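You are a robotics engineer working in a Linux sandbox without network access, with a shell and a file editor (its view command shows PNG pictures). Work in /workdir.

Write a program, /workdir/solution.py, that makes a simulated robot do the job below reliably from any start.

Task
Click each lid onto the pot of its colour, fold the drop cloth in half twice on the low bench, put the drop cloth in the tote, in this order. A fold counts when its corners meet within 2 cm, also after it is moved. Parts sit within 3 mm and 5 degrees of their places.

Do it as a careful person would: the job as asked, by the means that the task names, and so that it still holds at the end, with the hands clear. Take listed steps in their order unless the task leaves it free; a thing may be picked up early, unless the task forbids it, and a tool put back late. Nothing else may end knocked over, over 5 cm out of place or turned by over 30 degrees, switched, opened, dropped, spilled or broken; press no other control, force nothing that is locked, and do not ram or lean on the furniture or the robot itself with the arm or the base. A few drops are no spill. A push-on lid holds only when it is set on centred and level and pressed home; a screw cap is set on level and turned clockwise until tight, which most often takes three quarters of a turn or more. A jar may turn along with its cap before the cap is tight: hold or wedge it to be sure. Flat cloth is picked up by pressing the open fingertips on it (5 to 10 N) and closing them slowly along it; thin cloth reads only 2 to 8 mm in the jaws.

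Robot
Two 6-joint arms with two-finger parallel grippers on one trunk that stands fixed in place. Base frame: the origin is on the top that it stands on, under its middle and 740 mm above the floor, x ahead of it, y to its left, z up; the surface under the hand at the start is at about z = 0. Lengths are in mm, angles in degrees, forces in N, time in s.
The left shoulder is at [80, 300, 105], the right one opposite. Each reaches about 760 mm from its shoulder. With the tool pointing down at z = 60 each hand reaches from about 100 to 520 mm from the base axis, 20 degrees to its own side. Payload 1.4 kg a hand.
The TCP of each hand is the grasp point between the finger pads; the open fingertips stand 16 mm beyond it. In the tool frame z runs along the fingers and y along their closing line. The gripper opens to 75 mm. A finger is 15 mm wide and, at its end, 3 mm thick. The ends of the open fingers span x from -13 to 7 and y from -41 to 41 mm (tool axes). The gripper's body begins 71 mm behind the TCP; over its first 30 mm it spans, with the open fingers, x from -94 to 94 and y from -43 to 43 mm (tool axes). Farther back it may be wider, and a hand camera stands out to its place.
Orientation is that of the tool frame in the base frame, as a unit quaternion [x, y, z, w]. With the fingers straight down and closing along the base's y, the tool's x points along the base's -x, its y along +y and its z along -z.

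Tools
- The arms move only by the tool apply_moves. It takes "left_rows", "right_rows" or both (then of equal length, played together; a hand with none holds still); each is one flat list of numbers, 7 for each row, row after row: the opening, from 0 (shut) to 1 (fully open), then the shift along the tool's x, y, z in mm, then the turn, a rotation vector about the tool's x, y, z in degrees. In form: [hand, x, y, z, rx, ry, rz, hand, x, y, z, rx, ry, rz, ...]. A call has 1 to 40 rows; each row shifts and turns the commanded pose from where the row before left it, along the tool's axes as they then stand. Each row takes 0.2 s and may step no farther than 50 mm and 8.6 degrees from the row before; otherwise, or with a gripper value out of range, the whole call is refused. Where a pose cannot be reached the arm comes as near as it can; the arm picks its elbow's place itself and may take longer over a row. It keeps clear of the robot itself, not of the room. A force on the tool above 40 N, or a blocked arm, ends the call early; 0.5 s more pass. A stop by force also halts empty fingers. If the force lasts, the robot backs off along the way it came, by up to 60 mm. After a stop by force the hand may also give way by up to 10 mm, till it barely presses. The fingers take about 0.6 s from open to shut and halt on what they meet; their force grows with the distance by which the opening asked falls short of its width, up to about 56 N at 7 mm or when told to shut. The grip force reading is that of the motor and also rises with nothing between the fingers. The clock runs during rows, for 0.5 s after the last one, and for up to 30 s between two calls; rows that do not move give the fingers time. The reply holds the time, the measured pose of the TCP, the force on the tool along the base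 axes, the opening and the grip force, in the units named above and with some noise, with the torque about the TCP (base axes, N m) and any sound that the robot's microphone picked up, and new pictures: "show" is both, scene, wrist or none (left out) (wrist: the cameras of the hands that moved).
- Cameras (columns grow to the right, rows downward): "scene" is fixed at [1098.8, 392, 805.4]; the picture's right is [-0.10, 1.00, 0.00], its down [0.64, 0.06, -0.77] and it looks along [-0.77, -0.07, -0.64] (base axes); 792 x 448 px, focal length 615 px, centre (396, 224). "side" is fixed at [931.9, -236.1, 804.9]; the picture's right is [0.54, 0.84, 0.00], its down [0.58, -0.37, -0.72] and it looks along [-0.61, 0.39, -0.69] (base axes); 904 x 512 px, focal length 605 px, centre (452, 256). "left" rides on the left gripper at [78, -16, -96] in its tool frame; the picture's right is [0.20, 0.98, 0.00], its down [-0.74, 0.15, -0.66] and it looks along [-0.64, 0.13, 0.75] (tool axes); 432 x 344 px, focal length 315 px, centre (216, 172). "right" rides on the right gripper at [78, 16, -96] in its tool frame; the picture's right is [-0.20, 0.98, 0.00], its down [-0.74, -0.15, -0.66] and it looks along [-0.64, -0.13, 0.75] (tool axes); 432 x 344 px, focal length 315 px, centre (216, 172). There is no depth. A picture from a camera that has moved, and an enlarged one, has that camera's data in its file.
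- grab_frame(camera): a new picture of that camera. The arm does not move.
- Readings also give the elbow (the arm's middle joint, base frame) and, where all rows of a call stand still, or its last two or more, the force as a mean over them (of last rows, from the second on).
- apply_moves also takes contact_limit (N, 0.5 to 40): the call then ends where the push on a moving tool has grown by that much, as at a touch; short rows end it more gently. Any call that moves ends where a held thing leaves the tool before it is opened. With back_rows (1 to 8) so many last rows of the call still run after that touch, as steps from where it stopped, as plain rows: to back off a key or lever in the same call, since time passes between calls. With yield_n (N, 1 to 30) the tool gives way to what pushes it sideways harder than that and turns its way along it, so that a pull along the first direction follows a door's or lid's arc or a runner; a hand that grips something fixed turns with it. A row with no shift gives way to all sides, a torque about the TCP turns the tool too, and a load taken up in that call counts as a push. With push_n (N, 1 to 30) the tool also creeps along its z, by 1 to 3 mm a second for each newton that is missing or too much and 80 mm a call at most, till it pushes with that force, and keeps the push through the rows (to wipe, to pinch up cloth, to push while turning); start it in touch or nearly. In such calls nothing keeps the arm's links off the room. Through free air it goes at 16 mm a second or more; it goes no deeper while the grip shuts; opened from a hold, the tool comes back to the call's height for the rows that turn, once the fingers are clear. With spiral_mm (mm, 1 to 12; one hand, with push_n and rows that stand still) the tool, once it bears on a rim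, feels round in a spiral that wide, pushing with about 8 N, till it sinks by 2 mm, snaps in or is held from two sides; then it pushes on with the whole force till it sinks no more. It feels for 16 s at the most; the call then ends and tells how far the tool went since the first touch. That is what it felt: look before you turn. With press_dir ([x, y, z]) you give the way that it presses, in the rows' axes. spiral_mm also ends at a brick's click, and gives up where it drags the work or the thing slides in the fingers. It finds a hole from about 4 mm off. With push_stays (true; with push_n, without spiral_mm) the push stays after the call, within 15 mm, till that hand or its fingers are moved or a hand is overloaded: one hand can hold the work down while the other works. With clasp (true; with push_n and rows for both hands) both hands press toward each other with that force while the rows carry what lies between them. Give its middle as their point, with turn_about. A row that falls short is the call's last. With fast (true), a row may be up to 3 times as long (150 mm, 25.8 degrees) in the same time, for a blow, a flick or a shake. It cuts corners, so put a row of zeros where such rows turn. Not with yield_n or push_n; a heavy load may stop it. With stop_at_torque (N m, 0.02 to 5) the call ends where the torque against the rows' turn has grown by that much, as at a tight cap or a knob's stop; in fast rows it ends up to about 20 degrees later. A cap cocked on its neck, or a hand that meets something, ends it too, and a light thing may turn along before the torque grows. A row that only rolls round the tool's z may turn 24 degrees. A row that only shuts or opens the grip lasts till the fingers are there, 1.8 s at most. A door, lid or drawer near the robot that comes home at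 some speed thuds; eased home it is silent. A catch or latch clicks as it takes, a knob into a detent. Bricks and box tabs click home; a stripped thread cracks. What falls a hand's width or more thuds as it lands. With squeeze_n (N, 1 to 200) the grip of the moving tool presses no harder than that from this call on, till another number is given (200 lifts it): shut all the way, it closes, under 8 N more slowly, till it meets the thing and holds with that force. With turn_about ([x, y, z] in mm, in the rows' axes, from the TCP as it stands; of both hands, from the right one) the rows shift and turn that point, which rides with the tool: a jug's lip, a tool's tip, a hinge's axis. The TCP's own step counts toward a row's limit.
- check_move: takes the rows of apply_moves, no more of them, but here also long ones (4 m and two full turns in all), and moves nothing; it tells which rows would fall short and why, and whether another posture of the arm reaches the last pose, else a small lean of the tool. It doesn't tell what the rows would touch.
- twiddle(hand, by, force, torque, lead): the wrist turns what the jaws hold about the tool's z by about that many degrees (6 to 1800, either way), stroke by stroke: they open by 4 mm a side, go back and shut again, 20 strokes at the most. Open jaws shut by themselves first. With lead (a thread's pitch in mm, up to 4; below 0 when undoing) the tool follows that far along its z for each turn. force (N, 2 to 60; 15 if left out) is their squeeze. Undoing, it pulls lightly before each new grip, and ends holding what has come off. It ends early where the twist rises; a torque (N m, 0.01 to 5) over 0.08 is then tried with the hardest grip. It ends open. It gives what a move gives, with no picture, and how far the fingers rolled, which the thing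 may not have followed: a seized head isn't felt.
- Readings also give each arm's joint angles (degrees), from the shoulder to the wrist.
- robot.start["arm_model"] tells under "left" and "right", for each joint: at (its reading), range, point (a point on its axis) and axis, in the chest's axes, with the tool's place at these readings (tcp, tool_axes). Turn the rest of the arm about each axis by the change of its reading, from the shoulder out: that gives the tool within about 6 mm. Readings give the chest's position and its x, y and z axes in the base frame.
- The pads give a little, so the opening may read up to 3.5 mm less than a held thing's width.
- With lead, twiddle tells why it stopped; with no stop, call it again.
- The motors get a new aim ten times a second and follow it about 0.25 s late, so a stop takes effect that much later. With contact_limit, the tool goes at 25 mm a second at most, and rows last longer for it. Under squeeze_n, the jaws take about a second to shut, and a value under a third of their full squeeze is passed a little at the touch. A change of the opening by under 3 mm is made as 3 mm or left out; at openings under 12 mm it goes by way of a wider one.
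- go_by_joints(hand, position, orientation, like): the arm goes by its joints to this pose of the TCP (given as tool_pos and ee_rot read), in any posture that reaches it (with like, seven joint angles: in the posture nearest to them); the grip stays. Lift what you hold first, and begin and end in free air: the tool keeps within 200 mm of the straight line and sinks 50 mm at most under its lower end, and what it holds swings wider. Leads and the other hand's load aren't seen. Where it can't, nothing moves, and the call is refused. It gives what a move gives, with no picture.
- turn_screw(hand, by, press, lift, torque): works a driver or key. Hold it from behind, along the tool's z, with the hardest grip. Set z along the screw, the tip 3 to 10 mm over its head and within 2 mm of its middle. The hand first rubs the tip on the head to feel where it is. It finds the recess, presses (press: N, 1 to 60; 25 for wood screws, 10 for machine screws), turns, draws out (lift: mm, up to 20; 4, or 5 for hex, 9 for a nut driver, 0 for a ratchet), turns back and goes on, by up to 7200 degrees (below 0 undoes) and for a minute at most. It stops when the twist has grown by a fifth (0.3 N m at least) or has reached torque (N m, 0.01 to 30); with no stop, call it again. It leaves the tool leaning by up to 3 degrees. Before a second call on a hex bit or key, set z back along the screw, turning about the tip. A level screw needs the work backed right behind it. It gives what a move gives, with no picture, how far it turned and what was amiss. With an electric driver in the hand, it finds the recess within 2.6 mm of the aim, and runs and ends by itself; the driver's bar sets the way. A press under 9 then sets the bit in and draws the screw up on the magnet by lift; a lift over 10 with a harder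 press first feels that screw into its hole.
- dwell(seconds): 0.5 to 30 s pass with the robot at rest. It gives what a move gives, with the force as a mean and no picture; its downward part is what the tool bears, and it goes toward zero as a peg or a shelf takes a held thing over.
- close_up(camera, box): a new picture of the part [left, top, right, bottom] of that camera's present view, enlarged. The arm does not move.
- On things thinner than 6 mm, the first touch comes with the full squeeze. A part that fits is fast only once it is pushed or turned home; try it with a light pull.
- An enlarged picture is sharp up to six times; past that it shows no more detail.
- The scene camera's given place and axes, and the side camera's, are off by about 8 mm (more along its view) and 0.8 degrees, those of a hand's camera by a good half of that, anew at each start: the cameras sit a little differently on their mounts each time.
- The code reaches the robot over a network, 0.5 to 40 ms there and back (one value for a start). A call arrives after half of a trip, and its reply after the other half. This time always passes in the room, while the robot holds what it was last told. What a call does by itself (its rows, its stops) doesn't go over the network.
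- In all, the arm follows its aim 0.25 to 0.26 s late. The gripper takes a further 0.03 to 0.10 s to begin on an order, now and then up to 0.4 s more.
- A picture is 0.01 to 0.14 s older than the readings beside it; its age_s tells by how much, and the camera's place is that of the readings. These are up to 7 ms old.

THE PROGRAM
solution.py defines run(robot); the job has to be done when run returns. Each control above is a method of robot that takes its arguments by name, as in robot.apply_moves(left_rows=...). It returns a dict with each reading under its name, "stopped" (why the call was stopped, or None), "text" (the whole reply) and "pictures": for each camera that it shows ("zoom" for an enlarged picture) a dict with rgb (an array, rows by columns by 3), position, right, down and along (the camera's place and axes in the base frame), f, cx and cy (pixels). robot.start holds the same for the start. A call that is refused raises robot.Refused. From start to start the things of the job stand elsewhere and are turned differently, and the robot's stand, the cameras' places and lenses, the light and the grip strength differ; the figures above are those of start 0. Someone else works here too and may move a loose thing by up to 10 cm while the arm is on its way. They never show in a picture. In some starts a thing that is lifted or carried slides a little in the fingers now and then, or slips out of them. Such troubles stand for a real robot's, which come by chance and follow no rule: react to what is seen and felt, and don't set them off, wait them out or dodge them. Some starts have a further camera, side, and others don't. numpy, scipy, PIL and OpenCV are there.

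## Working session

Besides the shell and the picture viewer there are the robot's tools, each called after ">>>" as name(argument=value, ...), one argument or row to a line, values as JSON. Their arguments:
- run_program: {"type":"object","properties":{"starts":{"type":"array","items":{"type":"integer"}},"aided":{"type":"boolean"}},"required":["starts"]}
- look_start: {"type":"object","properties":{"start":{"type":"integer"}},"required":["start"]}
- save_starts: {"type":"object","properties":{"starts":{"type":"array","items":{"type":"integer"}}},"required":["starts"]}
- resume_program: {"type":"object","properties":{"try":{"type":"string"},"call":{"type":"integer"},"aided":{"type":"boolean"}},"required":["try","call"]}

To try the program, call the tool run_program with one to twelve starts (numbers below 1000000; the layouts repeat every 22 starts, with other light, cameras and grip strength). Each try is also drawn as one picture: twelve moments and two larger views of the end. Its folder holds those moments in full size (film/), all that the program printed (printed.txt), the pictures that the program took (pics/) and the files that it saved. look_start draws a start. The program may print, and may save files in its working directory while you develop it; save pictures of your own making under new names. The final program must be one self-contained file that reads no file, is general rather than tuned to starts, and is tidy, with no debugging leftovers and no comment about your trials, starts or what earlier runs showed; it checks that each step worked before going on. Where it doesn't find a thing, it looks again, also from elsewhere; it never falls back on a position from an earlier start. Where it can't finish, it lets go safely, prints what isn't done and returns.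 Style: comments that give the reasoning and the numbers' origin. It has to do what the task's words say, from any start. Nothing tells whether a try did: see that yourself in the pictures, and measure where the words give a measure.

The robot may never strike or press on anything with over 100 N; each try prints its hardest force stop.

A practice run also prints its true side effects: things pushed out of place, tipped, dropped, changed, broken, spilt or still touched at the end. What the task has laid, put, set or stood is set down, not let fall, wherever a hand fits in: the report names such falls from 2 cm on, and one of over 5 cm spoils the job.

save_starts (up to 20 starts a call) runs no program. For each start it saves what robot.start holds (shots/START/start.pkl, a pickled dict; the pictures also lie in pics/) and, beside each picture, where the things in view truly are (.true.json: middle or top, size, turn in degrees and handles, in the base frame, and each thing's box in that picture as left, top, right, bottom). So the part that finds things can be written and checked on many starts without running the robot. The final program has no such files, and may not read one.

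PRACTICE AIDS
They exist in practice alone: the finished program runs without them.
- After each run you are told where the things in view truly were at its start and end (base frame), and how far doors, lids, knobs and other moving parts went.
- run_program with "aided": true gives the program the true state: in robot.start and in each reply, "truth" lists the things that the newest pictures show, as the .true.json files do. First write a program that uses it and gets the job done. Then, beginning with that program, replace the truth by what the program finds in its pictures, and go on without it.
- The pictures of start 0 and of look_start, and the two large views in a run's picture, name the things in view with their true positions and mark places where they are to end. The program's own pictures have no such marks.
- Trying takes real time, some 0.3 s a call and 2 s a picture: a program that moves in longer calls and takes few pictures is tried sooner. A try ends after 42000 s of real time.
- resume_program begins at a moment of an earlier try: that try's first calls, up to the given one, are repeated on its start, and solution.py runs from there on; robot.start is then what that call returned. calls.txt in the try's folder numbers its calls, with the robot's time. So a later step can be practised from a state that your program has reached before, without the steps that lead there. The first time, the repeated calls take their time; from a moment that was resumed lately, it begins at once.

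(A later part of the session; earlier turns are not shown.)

```bash
cd /workdir; sh dev/nt.sh 091 260 | grep -vE "^carry|^ *$" | tail -70
```

```text
81: pat right [23.2 -3.1 4.9] [2.1,2.5,7.6]
85: # patted 0->3 [-7.6 -0.6 0. ] 1->2 [-3.1 -0.5 2. ] 0->1 [ 3.5 -351.1 1. ] c0 [385. 384. 1.]
90: front -9.82
97: # pressed [-7. 1.8 -2.7] 0->3 [-7.6 -0.6 0. ] 1->2 [-3.1 -0.5 2. ] 0->1 [ 0.4 -351.1 1. ] c0 [385. 384. 1.]
100: # lifted 0->3 [-6.7 -0.1 0. ] 1->2 [-2.7 0.9 2. ] 0->1 [ 0.4 -351.1 1. ] c0 [385. 384. 1.]
106: # pressed [-2.1 4.2 -2.1] 0->3 [-6.7 -0.1 0. ] 1->2 [-2.7 0.9 2. ] 0->1 [ 0.4 -351.1 1. ] c0 [385. 384. 1.]
109: # lifted 0->3 [-6.7 -0.1 0. ] 1->2 [-2.7 0.9 2. ] 0->1 [ 0.4 -351.1 1. ] c0 [385. 384. 1.]
115: # pressed [-1.5 -1.1 -2.9] 0->3 [-6.7 -0.1 0. ] 1->2 [-2.7 0.9 2. ] 0->1 [ 0.4 -351.1 1. ] c0 [385. 384. 1.]
118: # lifted 0->3 [-6.7 -0.1 0. ] 1->2 [-2.7 0.9 2. ] 0->1 [ 0.4 -351.1 1. ] c0 [385. 384. 1.]
124: # pressed [-6.4 0.9 -3. ] 0->3 [-6.7 -0.1 0. ] 1->2 [-2.7 0.9 2. ] 0->1 [ 0.4 -351.1 1. ] c0 [385. 384. 1.]
127: # lifted 0->3 [-6.7 -0.1 0. ] 1->2 [-2.7 0.9 2. ] 0->1 [ 0.4 -351.1 1. ] c0 [385. 384. 1.]
133: stack 0.83 Corner([378.8 390.8] in -73 hems [3. 3.]) expected [393.8 383.2 1. ]
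134: stack 0.89 Corner([378. 391.] in -72 hems [3. 3.]) expected [378.8 390.8 1. ]
134: top fit 0.94 [94.]
134: # measured [-2.5 0.4 0. ] left tip [30. 11.3 85.4] o 75.10 {0: [9,4,0],3: [4,0,0]}
137: stack 0.92 Corner([221.5 71.4] in 17 hems [3. 3.]) expected [232.5 71.4 1. ]
138: stack 0.92 Corner([221.3 70.7] in 17 hems [3. 3.]) expected [221.5 71.4 1. ]
138: top fit 0.98 [98.3]
138: # measured [-2.5 0.4 0. ] left tip [14.4 -8.6 82.4] o 75.10 {1: [3,0,1],2: [2,3,3]}
141: stack 0.91 Corner([221.1 68.4] in 16 hems [3. 3.]) expected [221.3 70.7 1. ]
141: pinch left Corner([221.1 68.4] in 16 hems [3. 3.]) yaw -71.07 lean 10.00
144: pressed [-2.9 2.9 -2. ] [0.9,-0.9,8.6] level 3.15
147: shut [241.4 78.2 0.2] 2.20 56.50
148: # shut left tip [22.3 3.5 -0.7] o 2.20 {1: [21,5,9],2: [22,7,11]}
150: behind 1.6790136 of 2060
154: stack 0.86 Corner([425.3 -43.5] in 107 hems [1. 3.]) expected [442.3 -37.4 1. ]
154: pinch right Corner([425.3 -43.5] in 107 hems [1. 3.]) yaw 18.93 lean 10.00
158: pressed [-0.7 -0.5 -0.1] [2.3,2.0,12.0] level 4.57
161: shut [417.8 -24.1 3.3] 2.20 50.20
162: # shut right tip [20.9 1.5 2.4] o 2.20 {}
164: ## side 232 t=603 [[381,368,1],[280,92,39],[280,93,41],[375,367,1]] [('l',1,9,2.2,'r'),('r',1,183,2.2,'r')]
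164: turn (array([390.7,-58.8,196.5]),array([226.8, 31.1,196.5]),0.25) gap 34.47 [array([12.,12.,24.]),array([30.,30.,30.])]
167: ## dragged t=607 [[328,231,1],[226,31,204],[225,33,205],[322,231,1]] [('l',1,8,2.2,'r'),('r',1,185,2.2,'r')]
167: turn (array([424.3, 2.6,115. ]),array([260.5, 92.5,115. ]),0.55) gap 29.99 [array([18.]),array([36.])]
168: turn (array([448.4, 46.4, 62. ]),array([284.5,136.3, 62. ]),0.85) gap 36.63 [array([12.]),array([30.])]
170: stack 0.63 Corner([328.5 233.7] in 281 hems [3. 3.]) expected [312.4 235. 1. ]
171: stack 0.69 Corner([537.2 107.2] in 187 hems [1.5 0.9]) expected [516.6 123.1 1. ]
173: ## creep t=615 [[327,229,1],[282,137,70],[278,138,71],[321,228,1]] [('l',1,9,2.2,'r'),('r',1,193,2.2,'r')]
173: turn (array([481.1, 64.2, 38. ]),array([317.3,154. , 38. ]),1) gap 33.73 [array([18.]),array([12.])]
175: stack 0.83 Corner([327.5 233.1] in 281 hems [3. 3.]) expected [330.8 226.5 1. ]
176: stack 0.83 Corner([532.6 112.8] in 196 hems [3. 0.4]) expected [534.9 114.5 1. ]
178: ## creep t=620 [[327,229,1],[314,153,48],[311,153,50],[321,229,1]] [('l',1,9,2.2,'r'),('r',1,185,2.2,'r')]
178: turn (array([488. , 84.2, 28. ]),array([324.1,174. , 28. ]),1) gap 33.00 [array([18.]),array([12.])]
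180: stack 0.81 Corner([326.7 233.1] in 282 hems [2.9 3. ]) expected [328. 228.9 1. ]
181: stack 0.83 Corner([534.3 113.4] in 197 hems [3. 0.2]) expected [532.2 116.9 1. ]
183: ## creep t=624 [[327,229,1],[324,172,37],[320,172,40],[321,229,1]] [('l',1,9,2.2,'r'),('r',1,185,2.2,'r')]
183: turn (array([501.5,105.3, 15. ]),array([330.5,214.5, 15. ]),1) gap 32.29 [array([24.]),array([0.])]
187: placed left [ 2.1 -0. -1.2] yaw off 94.29 level -0.87
190: placed right [-2.5 4.1 5.3] yaw off 87.05 level 9.00
192: ## placed t=635 [[336,256,1],[335,212,20],[332,212,23],[331,257,1]] [('l',1,9,2.2,'r'),('r',1,193,2.2,'r')]
197: ## folded t=643 [[337,256,1],[331,229,9],[332,250,9],[332,257,1]] []
201: pat left [13.5 -2. 0.5] [0.2,-1.9,2.8]
209: stack 0.85 Corner([332.7 257.9] in 279 hems [2.3 3. ]) expected [326.7 233.1 1. ]
210: stack 0.88 Corner([328.7 256.9] in 282 hems [2.7 3. ]) expected [332.7 257.9 1. ]
210: top fit 0.96 [87.8 92.3 92.3 94.3 96.4 96.4]
210: # measured [21.6 -6.7 0. ] left tip [ 28.1 -11.8 83.3] o 74.70 {0: [3,8,0],1: [26,-4,7],2: [6,2,7],3: [0,3,0]}
212: ## squared t=664 [[337,256,1],[330,231,8],[332,251,8],[332,258,1]] []
213: # twice 0->3 [-5.4 -0.5 0. ] 1->2 [-7.4 18.7 0. ] 0->1 [ 5.3 -25.4 7. ] c0 [337. 256. 1.]
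216: packet 25.55 1 [384.3 117.5 0. ] 241.10 expected [381.5 113.4 0. ] 235.10
223: # pressed [-4.4 0.7 0.2] 0->3 [-5.4 -0.5 0. ] 1->2 [-3.4 21.9 0. ] 0->1 [ 2.2 -28.1 7. ] c0 [337. 256. 1.]
226: # lifted 0->3 [-5.4 -0.5 0. ] 1->2 [-3.4 21.9 0. ] 0->1 [ 2.2 -28.1 7. ] c0 [337. 256. 1.]
232: # pressed [-3.4 2.8 2.3] 0->3 [-5.4 -0.5 0. ] 1->2 [-2.1 23.7 0. ] 0->1 [ 0.4 -31.3 7. ] c0 [337. 256. 1.]
235: # lifted 0->3 [-5.4 -0.5 0. ] 1->2 [-1.7 25. 0. ] 0->1 [ 0.4 -31.3 7. ] c0 [337. 256. 1.]
241: # pressed [-0.5 1.4 -0.1] 0->3 [-4.9 -1.4 0. ] 1->2 [-0.8 25.5 0. ] 0->1 [ 0. -32.6 7. ] c0 [337. 257. 1.]
244: # lifted 0->3 [-4.9 -1.4 0. ] 1->2 [-1.2 24.1 0. ] 0->1 [ 0.4 -31.3 7. ] c0 [337. 257. 1.]
247: packet 22.99 4 [382.2 118.7 0. ] 239.60 expected [384.3 117.5 0. ] 241.10
250: stack 0.84 Corner([334.5 257.9] in 279 hems [3. 3.]) expected [320.3 256.4 1. ]
251: stack 0.81 Corner([332.3 259.9] in 279 hems [2.9 3. ]) expected [334.5 257.9 1. ]
251: top fit 0.98 [90.7 97.5 95.9 95.9 94.7 94.7 94.7]
251: # measured [ 24.4 -14.5 0. ] left tip [ 6.5 -17. 83.9] o 74.70 {0: [4,4,0],1: [29,-14,7],2: [9,-1,7],3: [2,-1,0]}
```

```bash
cd /workdir; cat dev/gaps.py dev/off.py | head -50; for r in 084 085; do python3 dev/off.py $r | cut -c1-200; done | tail -60
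```

```text
import sys,re,ast,numpy as np,itertools
for run in sys.argv[1:]:
    print('==',run)
    L=open(f'/workdir/runs/{run}/notes.txt').read().split('\n')
    on=False
    for l in L:
        if 'TROUBLE' in l: print('  ',l[:150])
        m=re.search(r'## (.*?) t=(\d+) (\[\[.*?\]\])',l)
        if not m: continue
        name=m.group(1)
        if name=='nipped': on=True
        if name=='trouble': on=False
        if on and name not in('hang','half','creep'):
            c=np.array(ast.literal_eval(m.group(3)))
            d=lambda i,j:int(np.linalg.norm(c[i]-c[j]))
            print('  %-9s t=%s 0-3 %3d 1-2 %3d | 0-1 %3d 2-3 %3d 0-2 %3d 1-3 %3d'%(name,m.group(2),d(0,3),d(1,2),d(0,1),d(2,3),d(0,2),d(1,3)),str(c.tolist()).replace(' ',''))
"""off.py RUN: fold-1 offsets (ahead, inward-across, up) of top vs lower"""
import sys,glob,re,numpy as np,json
for f in sorted(glob.glob('/workdir/runs/%s*/notes.txt'%sys.argv[1])):
    out=[]
    for l in open(f):
        m=re.match(r'(\d+): ## (placed|folded|patted|squared\S*|ironed) t=\d+ (\[\[.*?\]\])',l)
        if not m: continue
        c=np.array(json.loads(m[3]),float)
        if np.linalg.norm(c[0]-c[1])<250: continue
        lo,hi=([0,1],[3,2]) if c[[0,1],2].sum()<c[[2,3],2].sum() else ([3,2],[0,1])
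        e=c[lo[1]]-c[lo[0]];e[2]=0;w=np.linalg.norm(e);e/=w;a=np.cross([0,0,1],e);a*=np.sign(a[0])
        out.append('%s '%m[2]+' '.join('c%d(%3d %3d %2d)'%(h,(c[h]-c[l])@a,(c[h]-c[l])@e*s,c[h][2]) for l,h,s in zip(lo,hi,(1,-1)))+' w%d'%w+('\n      ' if m[2]=='patted' else ' |'))
    print('%-5s'%f.split('/')[-2][9:],' '.join(out).rstrip())
0     
1     
10    
12    
13    
14    
19    
3     
6     
7     
0     
1     placed c0( 19  16 26) c1( 27  17 11) w343 | folded c0( 16   4 21) c1( 17   5  3) w343 | patted c0(  8   0  7) c1( 16   8  3) w345
10    placed c0( 31   7 18) c1( 17  20 10) w349 | folded c0( 21   5 23) c1(  7  12  3) w349 | patted c0(  0  -2  7) c1( 10  14  3) w349
12    placed c0( 11   5 27) c1( 15  14 19) w334 | folded c0( -4  -3 15) c1(  6   4  5) w340 | patted c0(-12  -7  8) c1(  5   4  5) w339
13    placed c3( 24  18 23) c2( 35  21 24) w348 | folded c3( 11   9 14) c2( 18  -1  6) w348 | patted c3( 10   8 13) c2( 15  -1  6) w349
14    placed c0(  7   2 27) c1( 22  18  8) w337 | folded c0(-12 -12 10) c1(  8  10  3) w337 | patted c0(-13 -12  7) c1(  8  12  3) w338
15    placed c0( 40  19  4) c1( 26  17 15) w349 | folded c0( 21   0  4) c1( 15  10  3) w349 | patted c0( 16  -4  2) c1( 13  11  3) w349
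19    placed c3( 21  16 12) c2( 13  17 15) w347 | folded c3(  5   6  3) c2(  4   4 15) w347 | patted c3(  5   6  3) c2(  1   1  4) w351
3     placed c3( 15  25 13) c2( 36   1 10) w345 | folded c3(  6  16  3) c2( 12 -14  2) w345 | patted c3( 10  20  3) c2( 13 -15  3) w346
       placed c3(  3  23  3) c2( 42   6 14) w347 | placed c3( 23  15 11) c2(  9  19 18) w351 | folded c3( 11   9  3) c2(  6  21  5) w350 | patted c3( 14  13  3) c2(  1   3  5) w352
5     placed c3( 14  19 19) c2(-10   9 17) w321 | folded c3(  1   2 10) c2(-19   6 24) w322 | patted c3(  0   1  9) c2(-24  -3 17) w321
       placed c3(  1   2  9) c2( -3   0 36) w320 |
6     
7     placed c3( 13  23  2) c2( 18  23 34) w351 | folded c3( 11  20  3) c2(  0  -1  7) w348 | patted c3( 10  20  3) c2( -1   0  7) w352
```

```bash
cd /workdir; python3 dev/gaps.py 085_start1 085_start10 085_start12 085_start13 085_start14 085_start15 085_start19 085_start3 085_start5 085_start7 | cut -c1-170
```

```text
== 085_start1
   215: TROUBLE no corner of the cloth lies flat 
  nipped    t=572 0-3 152 1-2 157 | 0-1 309 2-3 323 0-2 348 1-3 355 [[241,-55,18],[422,-305,2],[551,-214,5],[357,44,17]]
  placed    t=605 0-3  35 1-2  33 | 0-1 310 2-3 343 0-2 328 1-3 327 [[282,-50,26],[451,-310,11],[437,-339,1],[257,-46,1]]
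  folded    t=608 0-3  26 1-2  18 | 0-1 334 2-3 343 0-2 340 1-3 339 [[265,-46,21],[449,-325,3],[437,-339,1],[249,-51,1]]
  patted    t=620 0-3  10 1-2  18 | 0-1 336 2-3 345 0-2 345 1-3 337 [[253,-48,7],[446,-324,3],[437,-340,1],[246,-52,1]]
  side 231  t=660 0-3  14 1-2  18 | 0-1 278 2-3 289 0-2 290 1-3 277 [[297,-60,42],[435,-299,3],[428,-316,1],[297,-59,28]]
  dragged   t=664 0-3  13 1-2  17 | 0-1 294 2-3 299 0-2 303 1-3 289 [[245,-13,198],[358,-202,3],[352,-218,1],[245,-8,185]]
  placed    t=689 0-3  14 1-2  17 | 0-1  24 2-3  36 0-2  36 1-3  20 [[360,-204,24],[362,-215,2],[357,-232,1],[362,-197,11]]
  folded    t=694 0-3  27 1-2  20 | 0-1  15 2-3  34 0-2  10 1-3  17 [[362,-226,8],[361,-211,3],[356,-231,1],[359,-200,16]]
  patted    t=704 0-3  20 1-2  20 | 0-1  15 2-3  27 0-2   9 1-3  17 [[360,-228,7],[359,-213,3],[355,-233,1],[354,-213,20]]
  scooped   t=728 0-3  23 1-2  20 | 0-1  16 2-3  28 0-2   8 1-3  17 [[363,-222,6],[362,-206,3],[357,-226,1],[356,-204,19]]
  stow 1    t=730 0-3  23 1-2  21 | 0-1  16 2-3  29 0-2   9 1-3  17 [[396,-179,6],[390,-164,3],[391,-185,1],[385,-163,20]]
  stow 2    t=732 0-3  23 1-2  21 | 0-1  16 2-3  29 0-2  10 1-3  18 [[416,-117,6],[407,-104,2],[411,-125,1],[403,-104,20]]
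  stow 3    t=734 0-3  23 1-2  21 | 0-1  15 2-3  30 0-2  10 1-3  18 [[398,-48,6],[392,-34,2],[392,-55,1],[387,-32,20]]
  stow 4    t=737 0-3  24 1-2  20 | 0-1  17 2-3  29 0-2  17 1-3  24 [[469,95,12],[457,106,6],[459,86,1],[451,96,28]]
  stow 5    t=740 0-3  21 1-2  13 | 0-1  31 2-3  46 0-2  42 1-3  38 [[467,212,15],[450,211,41],[438,212,46],[462,232,11]]
  stow 6    t=742 0-3 139 1-2  15 | 0-1  17 2-3 146 0-2  17 1-3 133 [[397,167,28],[397,175,12],[383,171,18],[498,262,14]]
  stowed    t=750 0-3 140 1-2  15 | 0-1  17 2-3 147 0-2  17 1-3 133 [[397,167,28],[397,175,12],[383,171,18],[498,263,13]]
== 085_start10
   145: TROUBLE no corner of the cloth lies flat 
   237: TROUBLE no corner of the cloth lies flat 
   342: TROUBLE the cloth was not carried through: stopped in row 15 (right hand): the held thing left the tool; the commanded pose is now the measured o
  nipped    t=1022 0-3 150 1-2 119 | 0-1 317 2-3 278 0-2 313 1-3 338 [[345,-323,1],[279,-12,2],[398,-14,10],[487,-278,24]]
  span 333  t=1247 0-3 451 1-2 469 | 0-1 270 2-3 326 0-2 567 1-3 526 [[382,-273,544],[379,-3,534],[451,35,72],[462,-290,100]]
  flaps     t=1258 0-3 236 1-2 303 | 0-1 306 2-3 318 0-2 424 1-3 398 [[628,-273,59],[589,31,69],[296,-14,6],[402,-314,1]]
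  span 594  t=1310 0-3 453 1-2 470 | 0-1 317 2-3 341 0-2 558 1-3 187 [[382,-504,546],[272,-333,302],[369,54,551],[265,-146,294]]
  flaps     t=1320 0-3 419 1-2 436 | 0-1 301 2-3 296 0-2 554 1-3 170 [[519,-573,112],[291,-409,1],[439,-25,146],[289,-239,5]]
  span 339  t=1365 0-3 482 1-2 468 | 0-1 348 2-3 298 0-2 588 1-3 559 [[442,-352,70],[470,-5,76],[372,3,534],[373,-295,544]]
  put       t=1398 0-3 183 1-2 170 | 0-1 346 2-3 343 0-2 389 1-3 385 [[408,-373,1],[258,-61,1],[409,16,17],[570,-287,5]]
  nipped    t=1442 0-3 155 1-2 147 | 0-1 315 2-3 344 0-2 364 1-3 360 [[405,-351,12],[271,-65,3],[395,13,17],[550,-294,6]]
  placed    t=1469 0-3  34 1-2  28 | 0-1 321 2-3 349 0-2 343 1-3 329 [[413,-309,18],[287,-13,10],[263,0,1],[386,-327,6]]
  folded    t=1471 0-3  29 1-2  14 | 0-1 332 2-3 349 0-2 345 1-3 337 [[405,-314,23],[274,-9,3],[263,0,1],[387,-327,4]]
  patted    t=1484 0-3   3 1-2  18 | 0-1 337 2-3 349 0-2 351 1-3 335 [[387,-330,7],[277,-11,3],[262,-1,1],[386,-328,5]]
   917: TROUBLE the cloth lies out of the left hand's reach 
== 085_start12
   185: TROUBLE no corner of the cloth lies flat 
   321: TROUBLE no corner of the cloth lies flat 
   444: TROUBLE no corner of the cloth lies flat 
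  nipped    t=1083 0-3 101 1-2 112 | 0-1 315 2-3 338 0-2 349 1-3 338 [[384,413,16],[278,116,16],[377,64,8],[481,386,3]]
  placed    t=1116 0-3  28 1-2  27 | 0-1 314 2-3 334 0-2 330 1-3 320 [[412,400,27],[273,118,19],[253,112,1],[404,410,1]]
  folded    t=1118 0-3  15 1-2   9 | 0-1 339 2-3 340 0-2 343 1-3 336 [[400,419,15],[264,108,5],[256,107,1],[403,414,1]]
  patted    t=1131 0-3  16 1-2   8 | 0-1 342 2-3 339 0-2 346 1-3 335 [[397,421,8],[257,108,5],[250,107,1],[405,409,1]]
  side 234  t=1173 0-3  13 1-2  19 | 0-1 299 2-3 294 0-2 293 1-3 300 [[395,404,13],[298,124,53],[299,127,34],[400,402,1]]
  dragged   t=1176 0-3  11 1-2  18 | 0-1 298 2-3 295 0-2 287 1-3 307 [[316,280,11],[254,72,216],[253,71,198],[321,281,1]]
  placed    t=1199 0-3   7 1-2  17 | 0-1  37 2-3  31 0-2  27 1-3  42 [[315,284,7],[335,271,36],[332,266,19],[318,287,1]]
  folded    t=1209 0-3   6 1-2  23 | 0-1  19 2-3  20 0-2  17 1-3  15 [[315,284,6],[327,299,3],[328,280,17],[318,287,1]]
  patted    t=1218 0-3   6 1-2  15 | 0-1  20 2-3  13 0-2  14 1-3  14 [[314,284,5],[327,299,1],[327,287,10],[317,288,1]]
  scooped   t=1243 0-3   5 1-2  15 | 0-1  19 2-3  14 0-2  13 1-3  16 [[326,285,5],[339,299,1],[338,287,10],[327,288,1]]
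  stow 1    t=1245 0-3   5 1-2  14 | 0-1  19 2-3  12 0-2  11 1-3  15 [[319,285,5],[327,302,1],[329,290,9],[319,289,1]]
  stow 2    t=1250 0-3   5 1-2  14 | 0-1  18 2-3  12 0-2  10 1-3  15 [[274,326,5],[258,335,1],[270,335,9],[271,326,1]]
  stow 3    t=1252 0-3   5 1-2  14 | 0-1  19 2-3  12 0-2  10 1-3  16 [[260,413,5],[247,427,1],[258,423,9],[257,414,1]]
  stow 4    t=1254 0-3   3 1-2  14 | 0-1  19 2-3   7 0-2   7 1-3  17 [[266,516,3],[259,534,2],[263,521,7],[263,517,1]]
  stow 5    t=1256 0-3  18 1-2  24 | 0-1  18 2-3  21 0-2  15 1-3  31 [[299,565,60],[289,581,61],[286,557,59],[301,557,44]]
  stow 6    t=1258 0-3  21 1-2  19 | 0-1  19 2-3  22 0-2  12 1-3  39 [[332,613,5],[325,631,5],[321,613,11],[328,592,5]]
  drawn     t=1261 0-3  16 1-2  21 | 0-1  17 2-3  13 0-2  12 1-3  31 [[353,646,6],[348,663,5],[343,643,12],[344,632,5]]
  drawn     t=1265 0-3  16 1-2  22 | 0-1  18 2-3  12 0-2  12 1-3  31 [[366,669,6],[361,687,5],[356,666,12],[356,656,5]]
  stowed    t=1277 0-3  16 1-2  22 | 0-1  18 2-3  12 0-2  12 1-3  31 [[366,669,6],[361,687,5],[356,666,12],[356,656,5]]
== 085_start13
   227: TROUBLE no corner of the cloth lies flat 
   357: TROUBLE no corner of the cloth lies flat 
  nipped    t=1024 0-3 155 1-2 174 | 0-1 322 2-3 317 0-2 357 1-3 362 [[486,391,4],[426,74,14],[257,117,18],[334,425,12]]
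  placed    t=1056 0-3  37 1-2  47 | 0-1 348 2-3 309 0-2 330 1-3 332 [[329,455,1],[219,124,1],[259,133,24],[347,430,23]]
  folded    t=1059 0-3  20 1-2  19 | 0-1 348 2-3 339 0-2 349 1-3 338 [[329,455,1],[215,126,1],[232,119,6],[337,442,14]]
  patted    t=1072 0-3  18 1-2  16 | 0-1 349 2-3 342 0-2 352 1-3 341 [[329,455,1],[213,125,1],[227,118,6],[336,443,13]]
  side 241  t=1114 0-3  19 1-2  15 | 0-1 296 2-3 294 0-2 309 1-3 282 [[325,430,1],[257,143,33],[262,130,40],[329,415,12]]
  dragged   t=1117 0-3  19 1-2  15 | 0-1 302 2-3 294 0-2 312 1-3 285 [[267,324,1],[215,86,181],[225,78,189],[271,309,12]]
  placed    t=1140 0-3  14 1-2  13 | 0-1  34 2-3  29 0-2  40 1-3  21 [[259,330,1],[279,305,15],[289,312,21],[263,317,7]]
  folded    t=1146 0-3  15 1-2  28 | 0-1  34 2-3  27 0-2  26 1-3  21 [[259,330,1],[282,308,15],[285,335,5],[264,317,8]]
  patted    t=1156 0-3  16 1-2  16 | 0-1  22 2-3  28 0-2  27 1-3  15 [[258,330,1],[276,324,13],[285,335,4],[263,317,9]]
  scooped   t=1184 0-3  15 1-2  19 | 0-1  18 2-3  26 0-2  20 1-3  10 [[269,332,1],[277,321,13],[289,335,6],[269,318,7]]
  stow 1    t=1186 0-3  14 1-2  20 | 0-1  18 2-3  25 0-2  20 1-3   9 [[274,336,1],[283,326,13],[293,342,6],[276,323,7]]
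  stow 2    t=1190 0-3  15 1-2  18 | 0-1  18 2-3  25 0-2  20 1-3  10 [[296,428,1],[310,428,13],[305,445,7],[308,420,7]]
  stow 3    t=1192 0-3  15 1-2  20 | 0-1  19 2-3  25 0-2  20 1-3  10 [[305,472,1],[319,472,14],[312,490,8],[317,465,7]]
  stow 4    t=1194 0-3  44 1-2  22 | 0-1  54 2-3  17 0-2  59 1-3  14 [[371,538,1],[339,508,34],[331,527,44],[342,522,31]]
  stow 5    t=1196 0-3  34 1-2  31 | 0-1  32 2-3  14 0-2  49 1-3  22 [[390,556,5],[370,570,26],[358,593,8],[368,582,7]]
  stow 6    t=1198 0-3  33 1-2  35 | 0-1  22 2-3  14 0-2  47 1-3  23 [[382,646,5],[367,657,17],[370,692,10],[373,678,8]]
  stowed    t=1208 0-3  34 1-2  36 | 0-1  22 2-3  14 0-2  48 1-3  24 [[382,646,5],[367,657,17],[370,693,10],[373,679,8]]
== 085_start14
   168: TROUBLE no corner of the cloth lies flat 
  nipped    t=680 0-3 110 1-2 138 | 0-1 311 2-3 313 0-2 339 1-3 331 [[268,-27,18],[418,-299,2],[539,-231,4],[363,28,2]]
  placed    t=713 0-3  27 1-2  29 | 0-1 317 2-3 337 0-2 336 1-3 319 [[294,-34,27],[437,-317,8],[424,-343,1],[286,-35,1]]
  folded    t=717 0-3  19 1-2  13 | 0-1 339 2-3 337 0-2 349 1-3 326 [[271,-31,10],[428,-332,3],[425,-345,1],[287,-37,1]]
  patted    t=729 0-3  19 1-2  15 | 0-1 339 2-3 338 0-2 351 1-3 326 [[269,-31,7],[428,-331,3],[425,-346,1],[286,-37,1]]
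  side 227  t=772 0-3  13 1-2  14 | 0-1 281 2-3 297 0-2 294 1-3 284 [[314,-48,37],[412,-310,3],[411,-324,1],[315,-43,25]]
  dragged   t=777 0-3  13 1-2  13 | 0-1 285 2-3 293 0-2 295 1-3 283 [[264,1,197],[355,-188,3],[355,-201,1],[268,9,187]]
  placed    t=804 0-3  13 1-2   6 | 0-1  32 2-3  38 0-2  38 1-3  31 [[364,-181,23],[361,-206,3],[359,-212,1],[372,-178,12]]
  folded    t=810 0-3  34 1-2   6 | 0-1  17 2-3  39 0-2  17 1-3  34 [[373,-212,12],[359,-206,3],[360,-212,1],[374,-178,16]]
  patted    t=820 0-3  23 1-2   4 | 0-1  16 2-3  26 0-2  15 1-3  23 [[373,-215,8],[358,-209,3],[360,-212,1],[370,-193,16]]
  scooped   t=845 0-3  26 1-2   4 | 0-1  16 2-3  28 0-2  14 1-3  24 [[377,-210,8],[363,-204,3],[365,-208,1],[371,-185,16]]
  stow 1    t=847 0-3  27 1-2   5 | 0-1  16 2-3  28 0-2  14 1-3  24 [[406,-169,7],[390,-166,3],[393,-170,1],[394,-146,16]]
  stow 2    t=849 0-3  28 1-2   4 | 0-1  18 2-3  29 0-2  16 1-3  25 [[428,-103,6],[410,-104,3],[413,-107,1],[412,-82,16]]
  stow 3    t=851 0-3  27 1-2   4 | 0-1  17 2-3  30 0-2  16 1-3  26 [[428,-28,7],[411,-30,3],[414,-33,1],[413,-7,16]]
  stow 4    t=854 0-3  29 1-2  14 | 0-1  15 2-3  34 0-2  18 1-3  19 [[477,229,14],[463,227,21],[473,221,30],[448,234,10]]
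  stow 5    t=856 0-3  28 1-2  16 | 0-1  18 2-3  39 0-2  25 1-3  25 [[491,232,23],[474,233,30],[474,217,35],[471,248,10]]
  stow 6    t=859 0-3  47 1-2   2 | 0-1 114 2-3 136 0-2 115 1-3 134 [[511,231,37],[417,166,28],[417,164,29],[502,269,10]]
  stowed    t=867 0-3  47 1-2   2 | 0-1 116 2-3 137 0-2 117 1-3 135 [[512,231,36],[416,166,28],[416,164,29],[502,269,10]]
== 085_start15
  nipped    t=498 0-3 141 1-2 179 | 0-1 307 2-3 332 0-2 351 1-3 362 [[226,173,1],[305,470,2],[477,419,5],[353,111,4]]
  placed    t=528 0-3  45 1-2  34 | 0-1 312 2-3 349 0-2 332 1-3 333 [[262,177,4],[347,478,15],[327,503,1],[217,171,3]]
  folded    t=530 0-3  21 1-2  18 | 0-1 337 2-3 349 0-2 349 1-3 338 [[239,165,4],[338,488,3],[327,503,1],[218,171,3]]
  patted    t=542 0-3  17 1-2  17 | 0-1 342 2-3 349 0-2 354 1-3 338 [[220,160,2],[332,484,3],[323,499,1],[206,170,3]]
  side 233  t=601 0-3  20 1-2  17 | 0-1 289 2-3 294 0-2 303 1-3 281 [[270,176,37],[326,458,3],[318,473,1],[254,188,36]]
  dragged   t=604 0-3 142 1-2  16 | 0-1 213 2-3 311 0-2 228 1-3 300 [[281,144,69],[290,347,3],[283,362,1],[214,128,194]]
  placed    t=630 0-3 192 1-2  16 | 0-1 205 2-3  37 0-2 222 1-3  23 [[415,184,3],[286,344,3],[277,358,1],[289,329,21]]
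  folded    t=640 0-3 191 1-2  16 | 0-1 205 2-3  32 0-2 222 1-3  17 [[415,184,3],[287,345,3],[277,358,1],[291,330,10]]
  patted    t=649 0-3 192 1-2  15 | 0-1 208 2-3  32 0-2 223 1-3  18 [[415,184,3],[285,347,3],[276,359,1],[290,330,8]]
  scooped   t=677 0-3 187 1-2  12 | 0-1 205 2-3  37 0-2 214 1-3  24 [[413,182,3],[294,350,3],[296,362,1],[293,326,9]]
  stow 1    t=679 0-3 189 1-2  13 | 0-1 205 2-3  36 0-2 215 1-3  23 [[448,209,4],[304,356,3],[304,369,1],[305,333,9]]
  stow 2    t=683 0-3 186 1-2  12 | 0-1 205 2-3  40 0-2 213 1-3  28 [[453,488,27],[262,417,4],[251,423,3],[287,405,9]]
  stow 3    t=685 0-3 185 1-2  12 | 0-1 204 2-3  44 0-2 213 1-3  31 [[465,524,33],[264,501,6],[254,509,6],[287,479,9]]
  stow 4    t=687 0-3 186 1-2  12 | 0-1 198 2-3  68 0-2 205 1-3  56 [[467,558,67],[270,578,55],[264,587,61],[288,541,17]]
  stow 5    t=690 0-3 186 1-2  12 | 0-1 199 2-3  76 0-2 202 1-3  64 [[491,616,7],[300,672,5],[300,684,5],[305,609,19]]
  stow 6    t=692 0-3 188 1-2  10 | 0-1 201 2-3  82 0-2 203 1-3  71 [[502,626,7],[354,763,5],[360,772,5],[327,697,9]]
  stowed    t=699 0-3 188 1-2  10 | 0-1 201 2-3  82 0-2 203 1-3  71 [[502,626,7],[354,763,5],[360,772,5],[327,697,9]]
== 085_start19
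  nipped    t=436 0-3  99 1-2 130 | 0-1 346 2-3 312 0-2 338 1-3 357 [[447,300,17],[327,-25,15],[220,49,11],[354,331,2]]
  placed    t=466 0-3  29 1-2  24 | 0-1 347 2-3 314 0-2 331 1-3 332 [[381,374,1],[236,58,3],[255,68,15],[394,350,12]]
  folded    t=469 0-3   8 1-2  13 | 0-1 347 2-3 337 0-2 343 1-3 341 [[381,374,1],[236,58,3],[242,60,15],[383,366,3]]
  patted    t=481 0-3   8 1-2   3 | 0-1 351 2-3 343 0-2 349 1-3 344 [[381,374,1],[232,56,2],[234,57,4],[383,366,3]]
  side 221  t=522 0-3   7 1-2  10 | 0-1 292 2-3 290 0-2 297 1-3 285 [[376,354,1],[280,81,40],[282,76,49],[377,347,3]]
  dragged   t=525 0-3   8 1-2   9 | 0-1 304 2-3 303 0-2 309 1-3 297 [[317,235,1],[233,19,198],[237,18,207],[318,227,3]]
  placed    t=548 0-3   8 1-2   8 | 0-1  37 2-3  33 0-2  40 1-3  30 [[319,245,1],[328,216,23],[331,220,30],[320,237,3]]
  folded    t=559 0-3   8 1-2  17 | 0-1  27 2-3  13 0-2  16 1-3  20 [[319,245,1],[332,223,12],[325,239,15],[320,237,3]]
  patted    t=570 0-3   3 1-2  21 | 0-1  27 2-3   9 0-2   9 1-3  26 [[319,245,1],[332,223,11],[324,243,9],[317,243,2]]
  scooped   t=595 0-3   3 1-2  21 | 0-1  26 2-3   9 0-2   9 1-3  25 [[330,246,1],[340,223,10],[333,243,9],[327,244,2]]
  stow 1    t=598 0-3   3 1-2  20 | 0-1  25 2-3   9 0-2   8 1-3  25 [[329,249,1],[342,229,11],[332,247,9],[326,247,2]]
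  stow 2    t=602 0-3   2 1-2  22 | 0-1  27 2-3   8 0-2   8 1-3  27 [[297,274,1],[322,280,12],[300,276,9],[298,272,2]]
  stow 3    t=604 0-3   2 1-2  22 | 0-1  28 2-3   8 0-2   9 1-3  27 [[301,322,1],[325,329,15],[304,323,10],[302,320,2]]
  stow 4    t=606 0-3   4 1-2  22 | 0-1  25 2-3   9 0-2  10 1-3  22 [[303,385,36],[325,376,45],[303,378,44],[305,386,40]]
  stow 5    t=608 0-3   4 1-2  20 | 0-1  16 2-3   6 0-2   9 1-3  20 [[296,473,5],[310,469,13],[290,475,12],[292,475,6]]
  stow 6    t=610 0-3   3 1-2  21 | 0-1  17 2-3   6 0-2   9 1-3  19 [[297,559,5],[309,550,13],[292,563,12],[295,562,6]]
  stowed    t=618 0-3   3 1-2  21 | 0-1  17 2-3   6 0-2   9 1-3  19 [[297,559,5],[309,550,13],[292,563,12],[295,562,6]]
== 085_start3
  nipped    t=476 0-3  82 1-2  91 | 0-1 336 2-3 312 0-2 335 1-3 336 [[433,349,8],[363,20,3],[277,52,2],[351,356,2]]
  placed    t=506 0-3  32 1-2  37 | 0-1 345 2-3 319 0-2 346 1-3 320 [[402,433,1],[250,123,1],[283,108,10],[405,403,13]]
  folded    t=509 0-3  18 1-2  19 | 0-1 345 2-3 343 0-2 360 1-3 328 [[402,433,1],[252,122,1],[257,103,2],[401,415,3]]
  patted    t=521 0-3  23 1-2  20 | 0-1 346 2-3 341 0-2 362 1-3 326 [[402,433,1],[250,122,1],[255,102,3],[403,410,3]]
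  placed    t=567 0-3  23 1-2  44 | 0-1 347 2-3 321 0-2 344 1-3 324 [[374,414,1],[207,109,1],[247,94,14],[366,392,3]]
   399: TROUBLE a corner of the cloth is not to be had 
   524: TROUBLE no corner of the cloth lies flat 
  nipped    t=1201 0-3 137 1-2  96 | 0-1 309 2-3 312 0-2 313 1-3 348 [[488,300,3],[348,24,5],[268,77,13],[371,372,1]]
  placed    t=1236 0-3  29 1-2  27 | 0-1 351 2-3 317 0-2 333 1-3 337 [[387,425,1],[273,92,1],[288,107,18],[404,403,11]]
  folded    t=1238 0-3  15 1-2  22 | 0-1 350 2-3 319 0-2 329 1-3 340 [[387,424,1],[272,93,1],[285,111,5],[395,411,3]]
  patted    t=1250 0-3  19 1-2   5 | 0-1 352 2-3 335 0-2 348 1-3 339 [[386,424,1],[268,92,1],[271,95,5],[395,407,3]]
  side 228  t=1292 0-3  19 1-2  17 | 0-1 289 2-3 269 0-2 285 1-3 273 [[379,395,1],[318,113,29],[313,121,44],[385,377,3]]
  dragged   t=1295 0-3  17 1-2  17 | 0-1 299 2-3 289 0-2 301 1-3 286 [[329,276,1],[279,51,192],[273,61,205],[334,259,3]]
  placed    t=1321 0-3  19 1-2  20 | 0-1  58 2-3  48 0-2  65 1-3  39 [[338,312,1],[344,255,12],[336,254,31],[340,293,3]]
  folded    t=1326 0-3  18 1-2  35 | 0-1  51 2-3  12 0-2  19 1-3  33 [[338,312,1],[339,263,16],[338,298,14],[341,294,3]]
  patted    t=1336 0-3  19 1-2  23 | 0-1  40 2-3  10 0-2  17 1-3  23 [[339,313,1],[336,276,17],[339,299,12],[341,294,3]]
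  scooped   t=1417 0-3  19 1-2  24 | 0-1  40 2-3  11 0-2  17 1-3  23 [[349,312,1],[343,275,17],[346,299,12],[350,293,3]]
  stow 1    t=1420 0-3  19 1-2  24 | 0-1  40 2-3  11 0-2  17 1-3  23 [[349,312,1],[343,275,17],[346,299,12],[350,293,3]]
  stow 2    t=1424 0-3  19 1-2  25 | 0-1  42 2-3  12 0-2  18 1-3  25 [[252,335,1],[289,325,19],[265,329,13],[271,334,3]]
  stow 3    t=1426 0-3  18 1-2  25 | 0-1  42 2-3  13 0-2  18 1-3  27 [[254,384,2],[292,377,20],[267,379,14],[272,385,3]]
  stow 4    t=1428 0-3  20 1-2  27 | 0-1  69 2-3  56 0-2  60 1-3  58 [[262,430,46],[317,394,22],[292,382,24],[282,433,47]]
  stow 5    t=1430 0-3  19 1-2  33 | 0-1 139 2-3 154 0-2 160 1-3 130 [[277,507,5],[356,392,11],[346,362,1],[296,508,8]]
  stow 6    t=1432 0-3  19 1-2  33 | 0-1 221 2-3 237 0-2 247 1-3 209 [[281,600,5],[361,394,10],[353,363,1],[299,594,7]]
  drawn     t=1435 0-3  18 1-2  33 | 0-1 239 2-3 256 0-2 267 1-3 227 [[294,624,5],[362,394,10],[353,363,1],[311,616,7]]
  drawn     t=1439 0-3  18 1-2  32 | 0-1 248 2-3 264 0-2 276 1-3 235 [[306,637,5],[364,395,11],[355,365,1],[322,627,7]]
  stowed    t=1446 0-3  19 1-2  33 | 0-1 248 2-3 263 0-2 275 1-3 235 [[305,636,5],[365,395,11],[355,365,1],[322,626,7]]
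== 085_start5
   177: TROUBLE no corner of the cloth lies flat 
  nipped    t=647 0-3 129 1-2  95 | 0-1 302 2-3 304 0-2 329 1-3 316 [[504,-250,4],[364,18,2],[275,-14,16],[384,-298,10]]
  span 325  t=871 0-3 482 1-2 467 | 0-1 335 2-3 308 0-2 582 1-3 560 [[405,-311,68],[461,19,96],[357,10,552],[367,-298,549]]
  flaps     t=883 0-3 329 1-2 287 | 0-1 231 2-3 226 0-2 342 1-3 420 [[297,-37,1],[387,176,10],[623,29,83],[578,-193,74]]
  span 592  t=939 0-3 444 1-2 451 | 0-1 325 2-3 336 0-2 559 1-3 166 [[392,-547,555],[322,-366,294],[351,11,540],[345,-202,279]]
  flaps     t=950 0-3 397 1-2 374 | 0-1 295 2-3 240 0-2 529 1-3 148 [[495,-247,71],[375,14,1],[617,263,141],[442,144,26]]
  span 317  t=994 0-3 479 1-2 448 | 0-1 283 2-3 352 0-2 574 1-3 541 [[391,-286,550],[371,-3,540],[470,75,110],[414,-271,71]]
  put       t=1065 0-3 150 1-2 130 | 0-1 315 2-3 354 0-2 370 1-3 353 [[521,-245,4],[400,46,14],[271,29,1],[384,-307,6]]
  nipped    t=1110 0-3 130 1-2  94 | 0-1 314 2-3 317 0-2 344 1-3 325 [[501,-245,4],[376,44,2],[284,23,9],[376,-281,9]]
  placed    t=1145 0-3  28 1-2  21 | 0-1 321 2-3 293 0-2 312 1-3 303 [[383,-345,4],[277,-41,1],[270,-54,17],[390,-322,19]]
  folded    t=1148 0-3   5 1-2  30 | 0-1 322 2-3 314 0-2 317 1-3 320 [[382,-344,5],[273,-40,1],[257,-53,24],[382,-341,10]]
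  patted    t=1160 0-3   6 1-2  29 | 0-1 321 2-3 324 0-2 326 1-3 319 [[381,-344,3],[269,-43,1],[245,-48,17],[381,-342,9]]
  placed    t=1190 0-3   5 1-2  35 | 0-1 320 2-3 319 0-2 322 1-3 318 [[377,-341,4],[258,-43,1],[255,-44,36],[377,-338,9]]
  side 187  t=1231 0-3   5 1-2  38 | 0-1 291 2-3 270 0-2 272 1-3 289 [[381,-318,4],[274,-47,22],[309,-55,9],[382,-315,9]]
  dragged   t=1235 0-3   5 1-2  49 | 0-1 291 2-3 272 0-2 277 1-3 287 [[343,-214,4],[239,25,135],[270,0,165],[343,-211,9]]
  placed    t=1261 0-3   5 1-2  43 | 0-1  49 2-3  25 0-2  23 1-3  47 [[349,-222,5],[335,-175,11],[326,-217,3],[350,-220,10]]
  folded    t=1266 0-3   3 1-2  52 | 0-1  49 2-3  46 0-2  45 1-3  47 [[349,-222,5],[327,-179,17],[304,-223,1],[350,-220,8]]
  patted    t=1276 0-3   4 1-2  52 | 0-1  51 2-3  47 0-2  45 1-3  49 [[348,-223,3],[326,-179,17],[303,-223,1],[350,-221,7]]
  scooped   t=1303 0-3   5 1-2  53 | 0-1  51 2-3  47 0-2  45 1-3  50 [[353,-219,2],[330,-175,17],[308,-221,1],[355,-218,7]]
  stow 1    t=1306 0-3   4 1-2  53 | 0-1  51 2-3  46 0-2  45 1-3  50 [[409,-137,2],[375,-101,17],[366,-151,1],[410,-136,6]]
  stow 2    t=1308 0-3   4 1-2  52 | 0-1  51 2-3  46 0-2  44 1-3  49 [[422,-109,2],[387,-75,17],[380,-124,1],[423,-107,6]]
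  stow 3    t=1310 0-3   6 1-2  52 | 0-1  51 2-3  47 0-2  44 1-3  49 [[452,-46,2],[414,-15,17],[412,-65,1],[454,-43,7]]
  stow 4    t=1312 0-3  18 1-2  49 | 0-1  49 2-3  45 0-2  30 1-3  51 [[509,140,71],[470,155,45],[487,148,91],[519,149,58]]
  stow 5    t=1315 0-3  15 1-2  30 | 0-1  62 2-3  62 0-2  71 1-3  57 [[487,134,66],[477,178,23],[500,196,32],[500,140,59]]
  stow 6    t=1317 0-3  16 1-2  93 | 0-1  82 2-3  46 0-2  32 1-3  79 [[467,130,22],[493,207,9],[439,131,6],[483,129,21]]
  stowed    t=1325 0-3  17 1-2  93 | 0-1  82 2-3  46 0-2  31 1-3  79 [[466,130,22],[493,207,9],[439,131,6],[483,129,21]]
== 085_start7
   192: TROUBLE no corner of the cloth lies flat 
   332: TROUBLE no corner of the cloth lies flat 
  nipped    t=944 0-3  90 1-2  93 | 0-1 317 2-3 315 0-2 312 1-3 342 [[326,141,40],[415,445,16],[322,453,19],[244,148,2]]
  placed    t=974 0-3  26 1-2  42 | 0-1 351 2-3 307 0-2 330 1-3 328 [[275,132,2],[361,473,4],[373,446,34],[294,151,2]]
  folded    t=977 0-3  23 1-2   3 | 0-1 348 2-3 329 0-2 350 1-3 328 [[279,134,1],[361,473,4],[362,474,7],[295,151,3]]
  patted    t=989 0-3  22 1-2   3 | 0-1 352 2-3 333 0-2 353 1-3 332 [[267,125,2],[353,467,4],[352,468,7],[282,142,3]]
  side 232  t=1032 0-3  10 1-2   3 | 0-1 285 2-3 282 0-2 285 1-3 282 [[312,157,42],[348,438,4],[348,438,7],[312,159,32]]
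  dragged   t=1036 0-3  10 1-2   3 | 0-1 303 2-3 295 0-2 301 1-3 297 [[272,89,197],[297,322,4],[297,322,7],[270,89,187]]
  placed    t=1058 0-3  11 1-2   4 | 0-1  33 2-3  33 0-2  32 1-3  34 [[309,311,24],[297,335,4],[297,336,8],[304,304,17]]
  folded    t=1064 0-3   6 1-2   3 | 0-1  20 2-3  22 0-2  19 1-3  22 [[301,319,16],[297,335,4],[297,336,7],[295,316,16]]
  patted    t=1073 0-3  12 1-2   2 | 0-1  13 2-3  18 0-2  14 1-3  18 [[299,323,7],[297,336,3],[297,337,5],[291,324,16]]
  scooped   t=1096 0-3  11 1-2   4 | 0-1  13 2-3  18 0-2  15 1-3  16 [[323,326,7],[320,339,3],[324,341,4],[316,329,15]]
  stow 1    t=1098 0-3  10 1-2   8 | 0-1  13 2-3  18 0-2  15 1-3  13 [[331,332,7],[323,342,4],[330,347,4],[324,334,15]]
  stow 2    t=1103 0-3   9 1-2   7 | 0-1  12 2-3  17 0-2  14 1-3  14 [[256,404,8],[245,399,4],[242,406,4],[253,399,16]]
  stow 3    t=1105 0-3   9 1-2   8 | 0-1  15 2-3  15 0-2  14 1-3  13 [[225,490,8],[212,483,4],[211,491,4],[220,486,15]]
  stow 4    t=1107 0-3   9 1-2  14 | 0-1  17 2-3  15 0-2  13 1-3  14 [[227,596,19],[215,594,6],[216,604,16],[220,589,19]]
  stow 5    t=1110 0-3  12 1-2  26 | 0-1  20 2-3  15 0-2  22 1-3  29 [[251,639,45],[243,650,30],[246,658,55],[251,643,57]]
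  stow 6    t=1112 0-3  17 1-2  25 | 0-1   8 2-3  18 0-2  27 1-3  21 [[289,683,71],[284,682,64],[292,704,53],[295,699,71]]
  drawn     t=1115 0-3  21 1-2  25 | 0-1  13 2-3  24 0-2  35 1-3  22 [[292,674,72],[285,682,64],[293,704,54],[299,694,76]]
  drawn     t=1118 0-3  23 1-2  25 | 0-1  18 2-3  29 0-2  41 1-3  20 [[298,666,69],[290,682,65],[298,705,56],[305,686,78]]
  stowed    t=1126 0-3  23 1-2  25 | 0-1  18 2-3  30 0-2  40 1-3  20 [[298,665,68],[290,681,65],[298,704,56],[305,685,79]]
```

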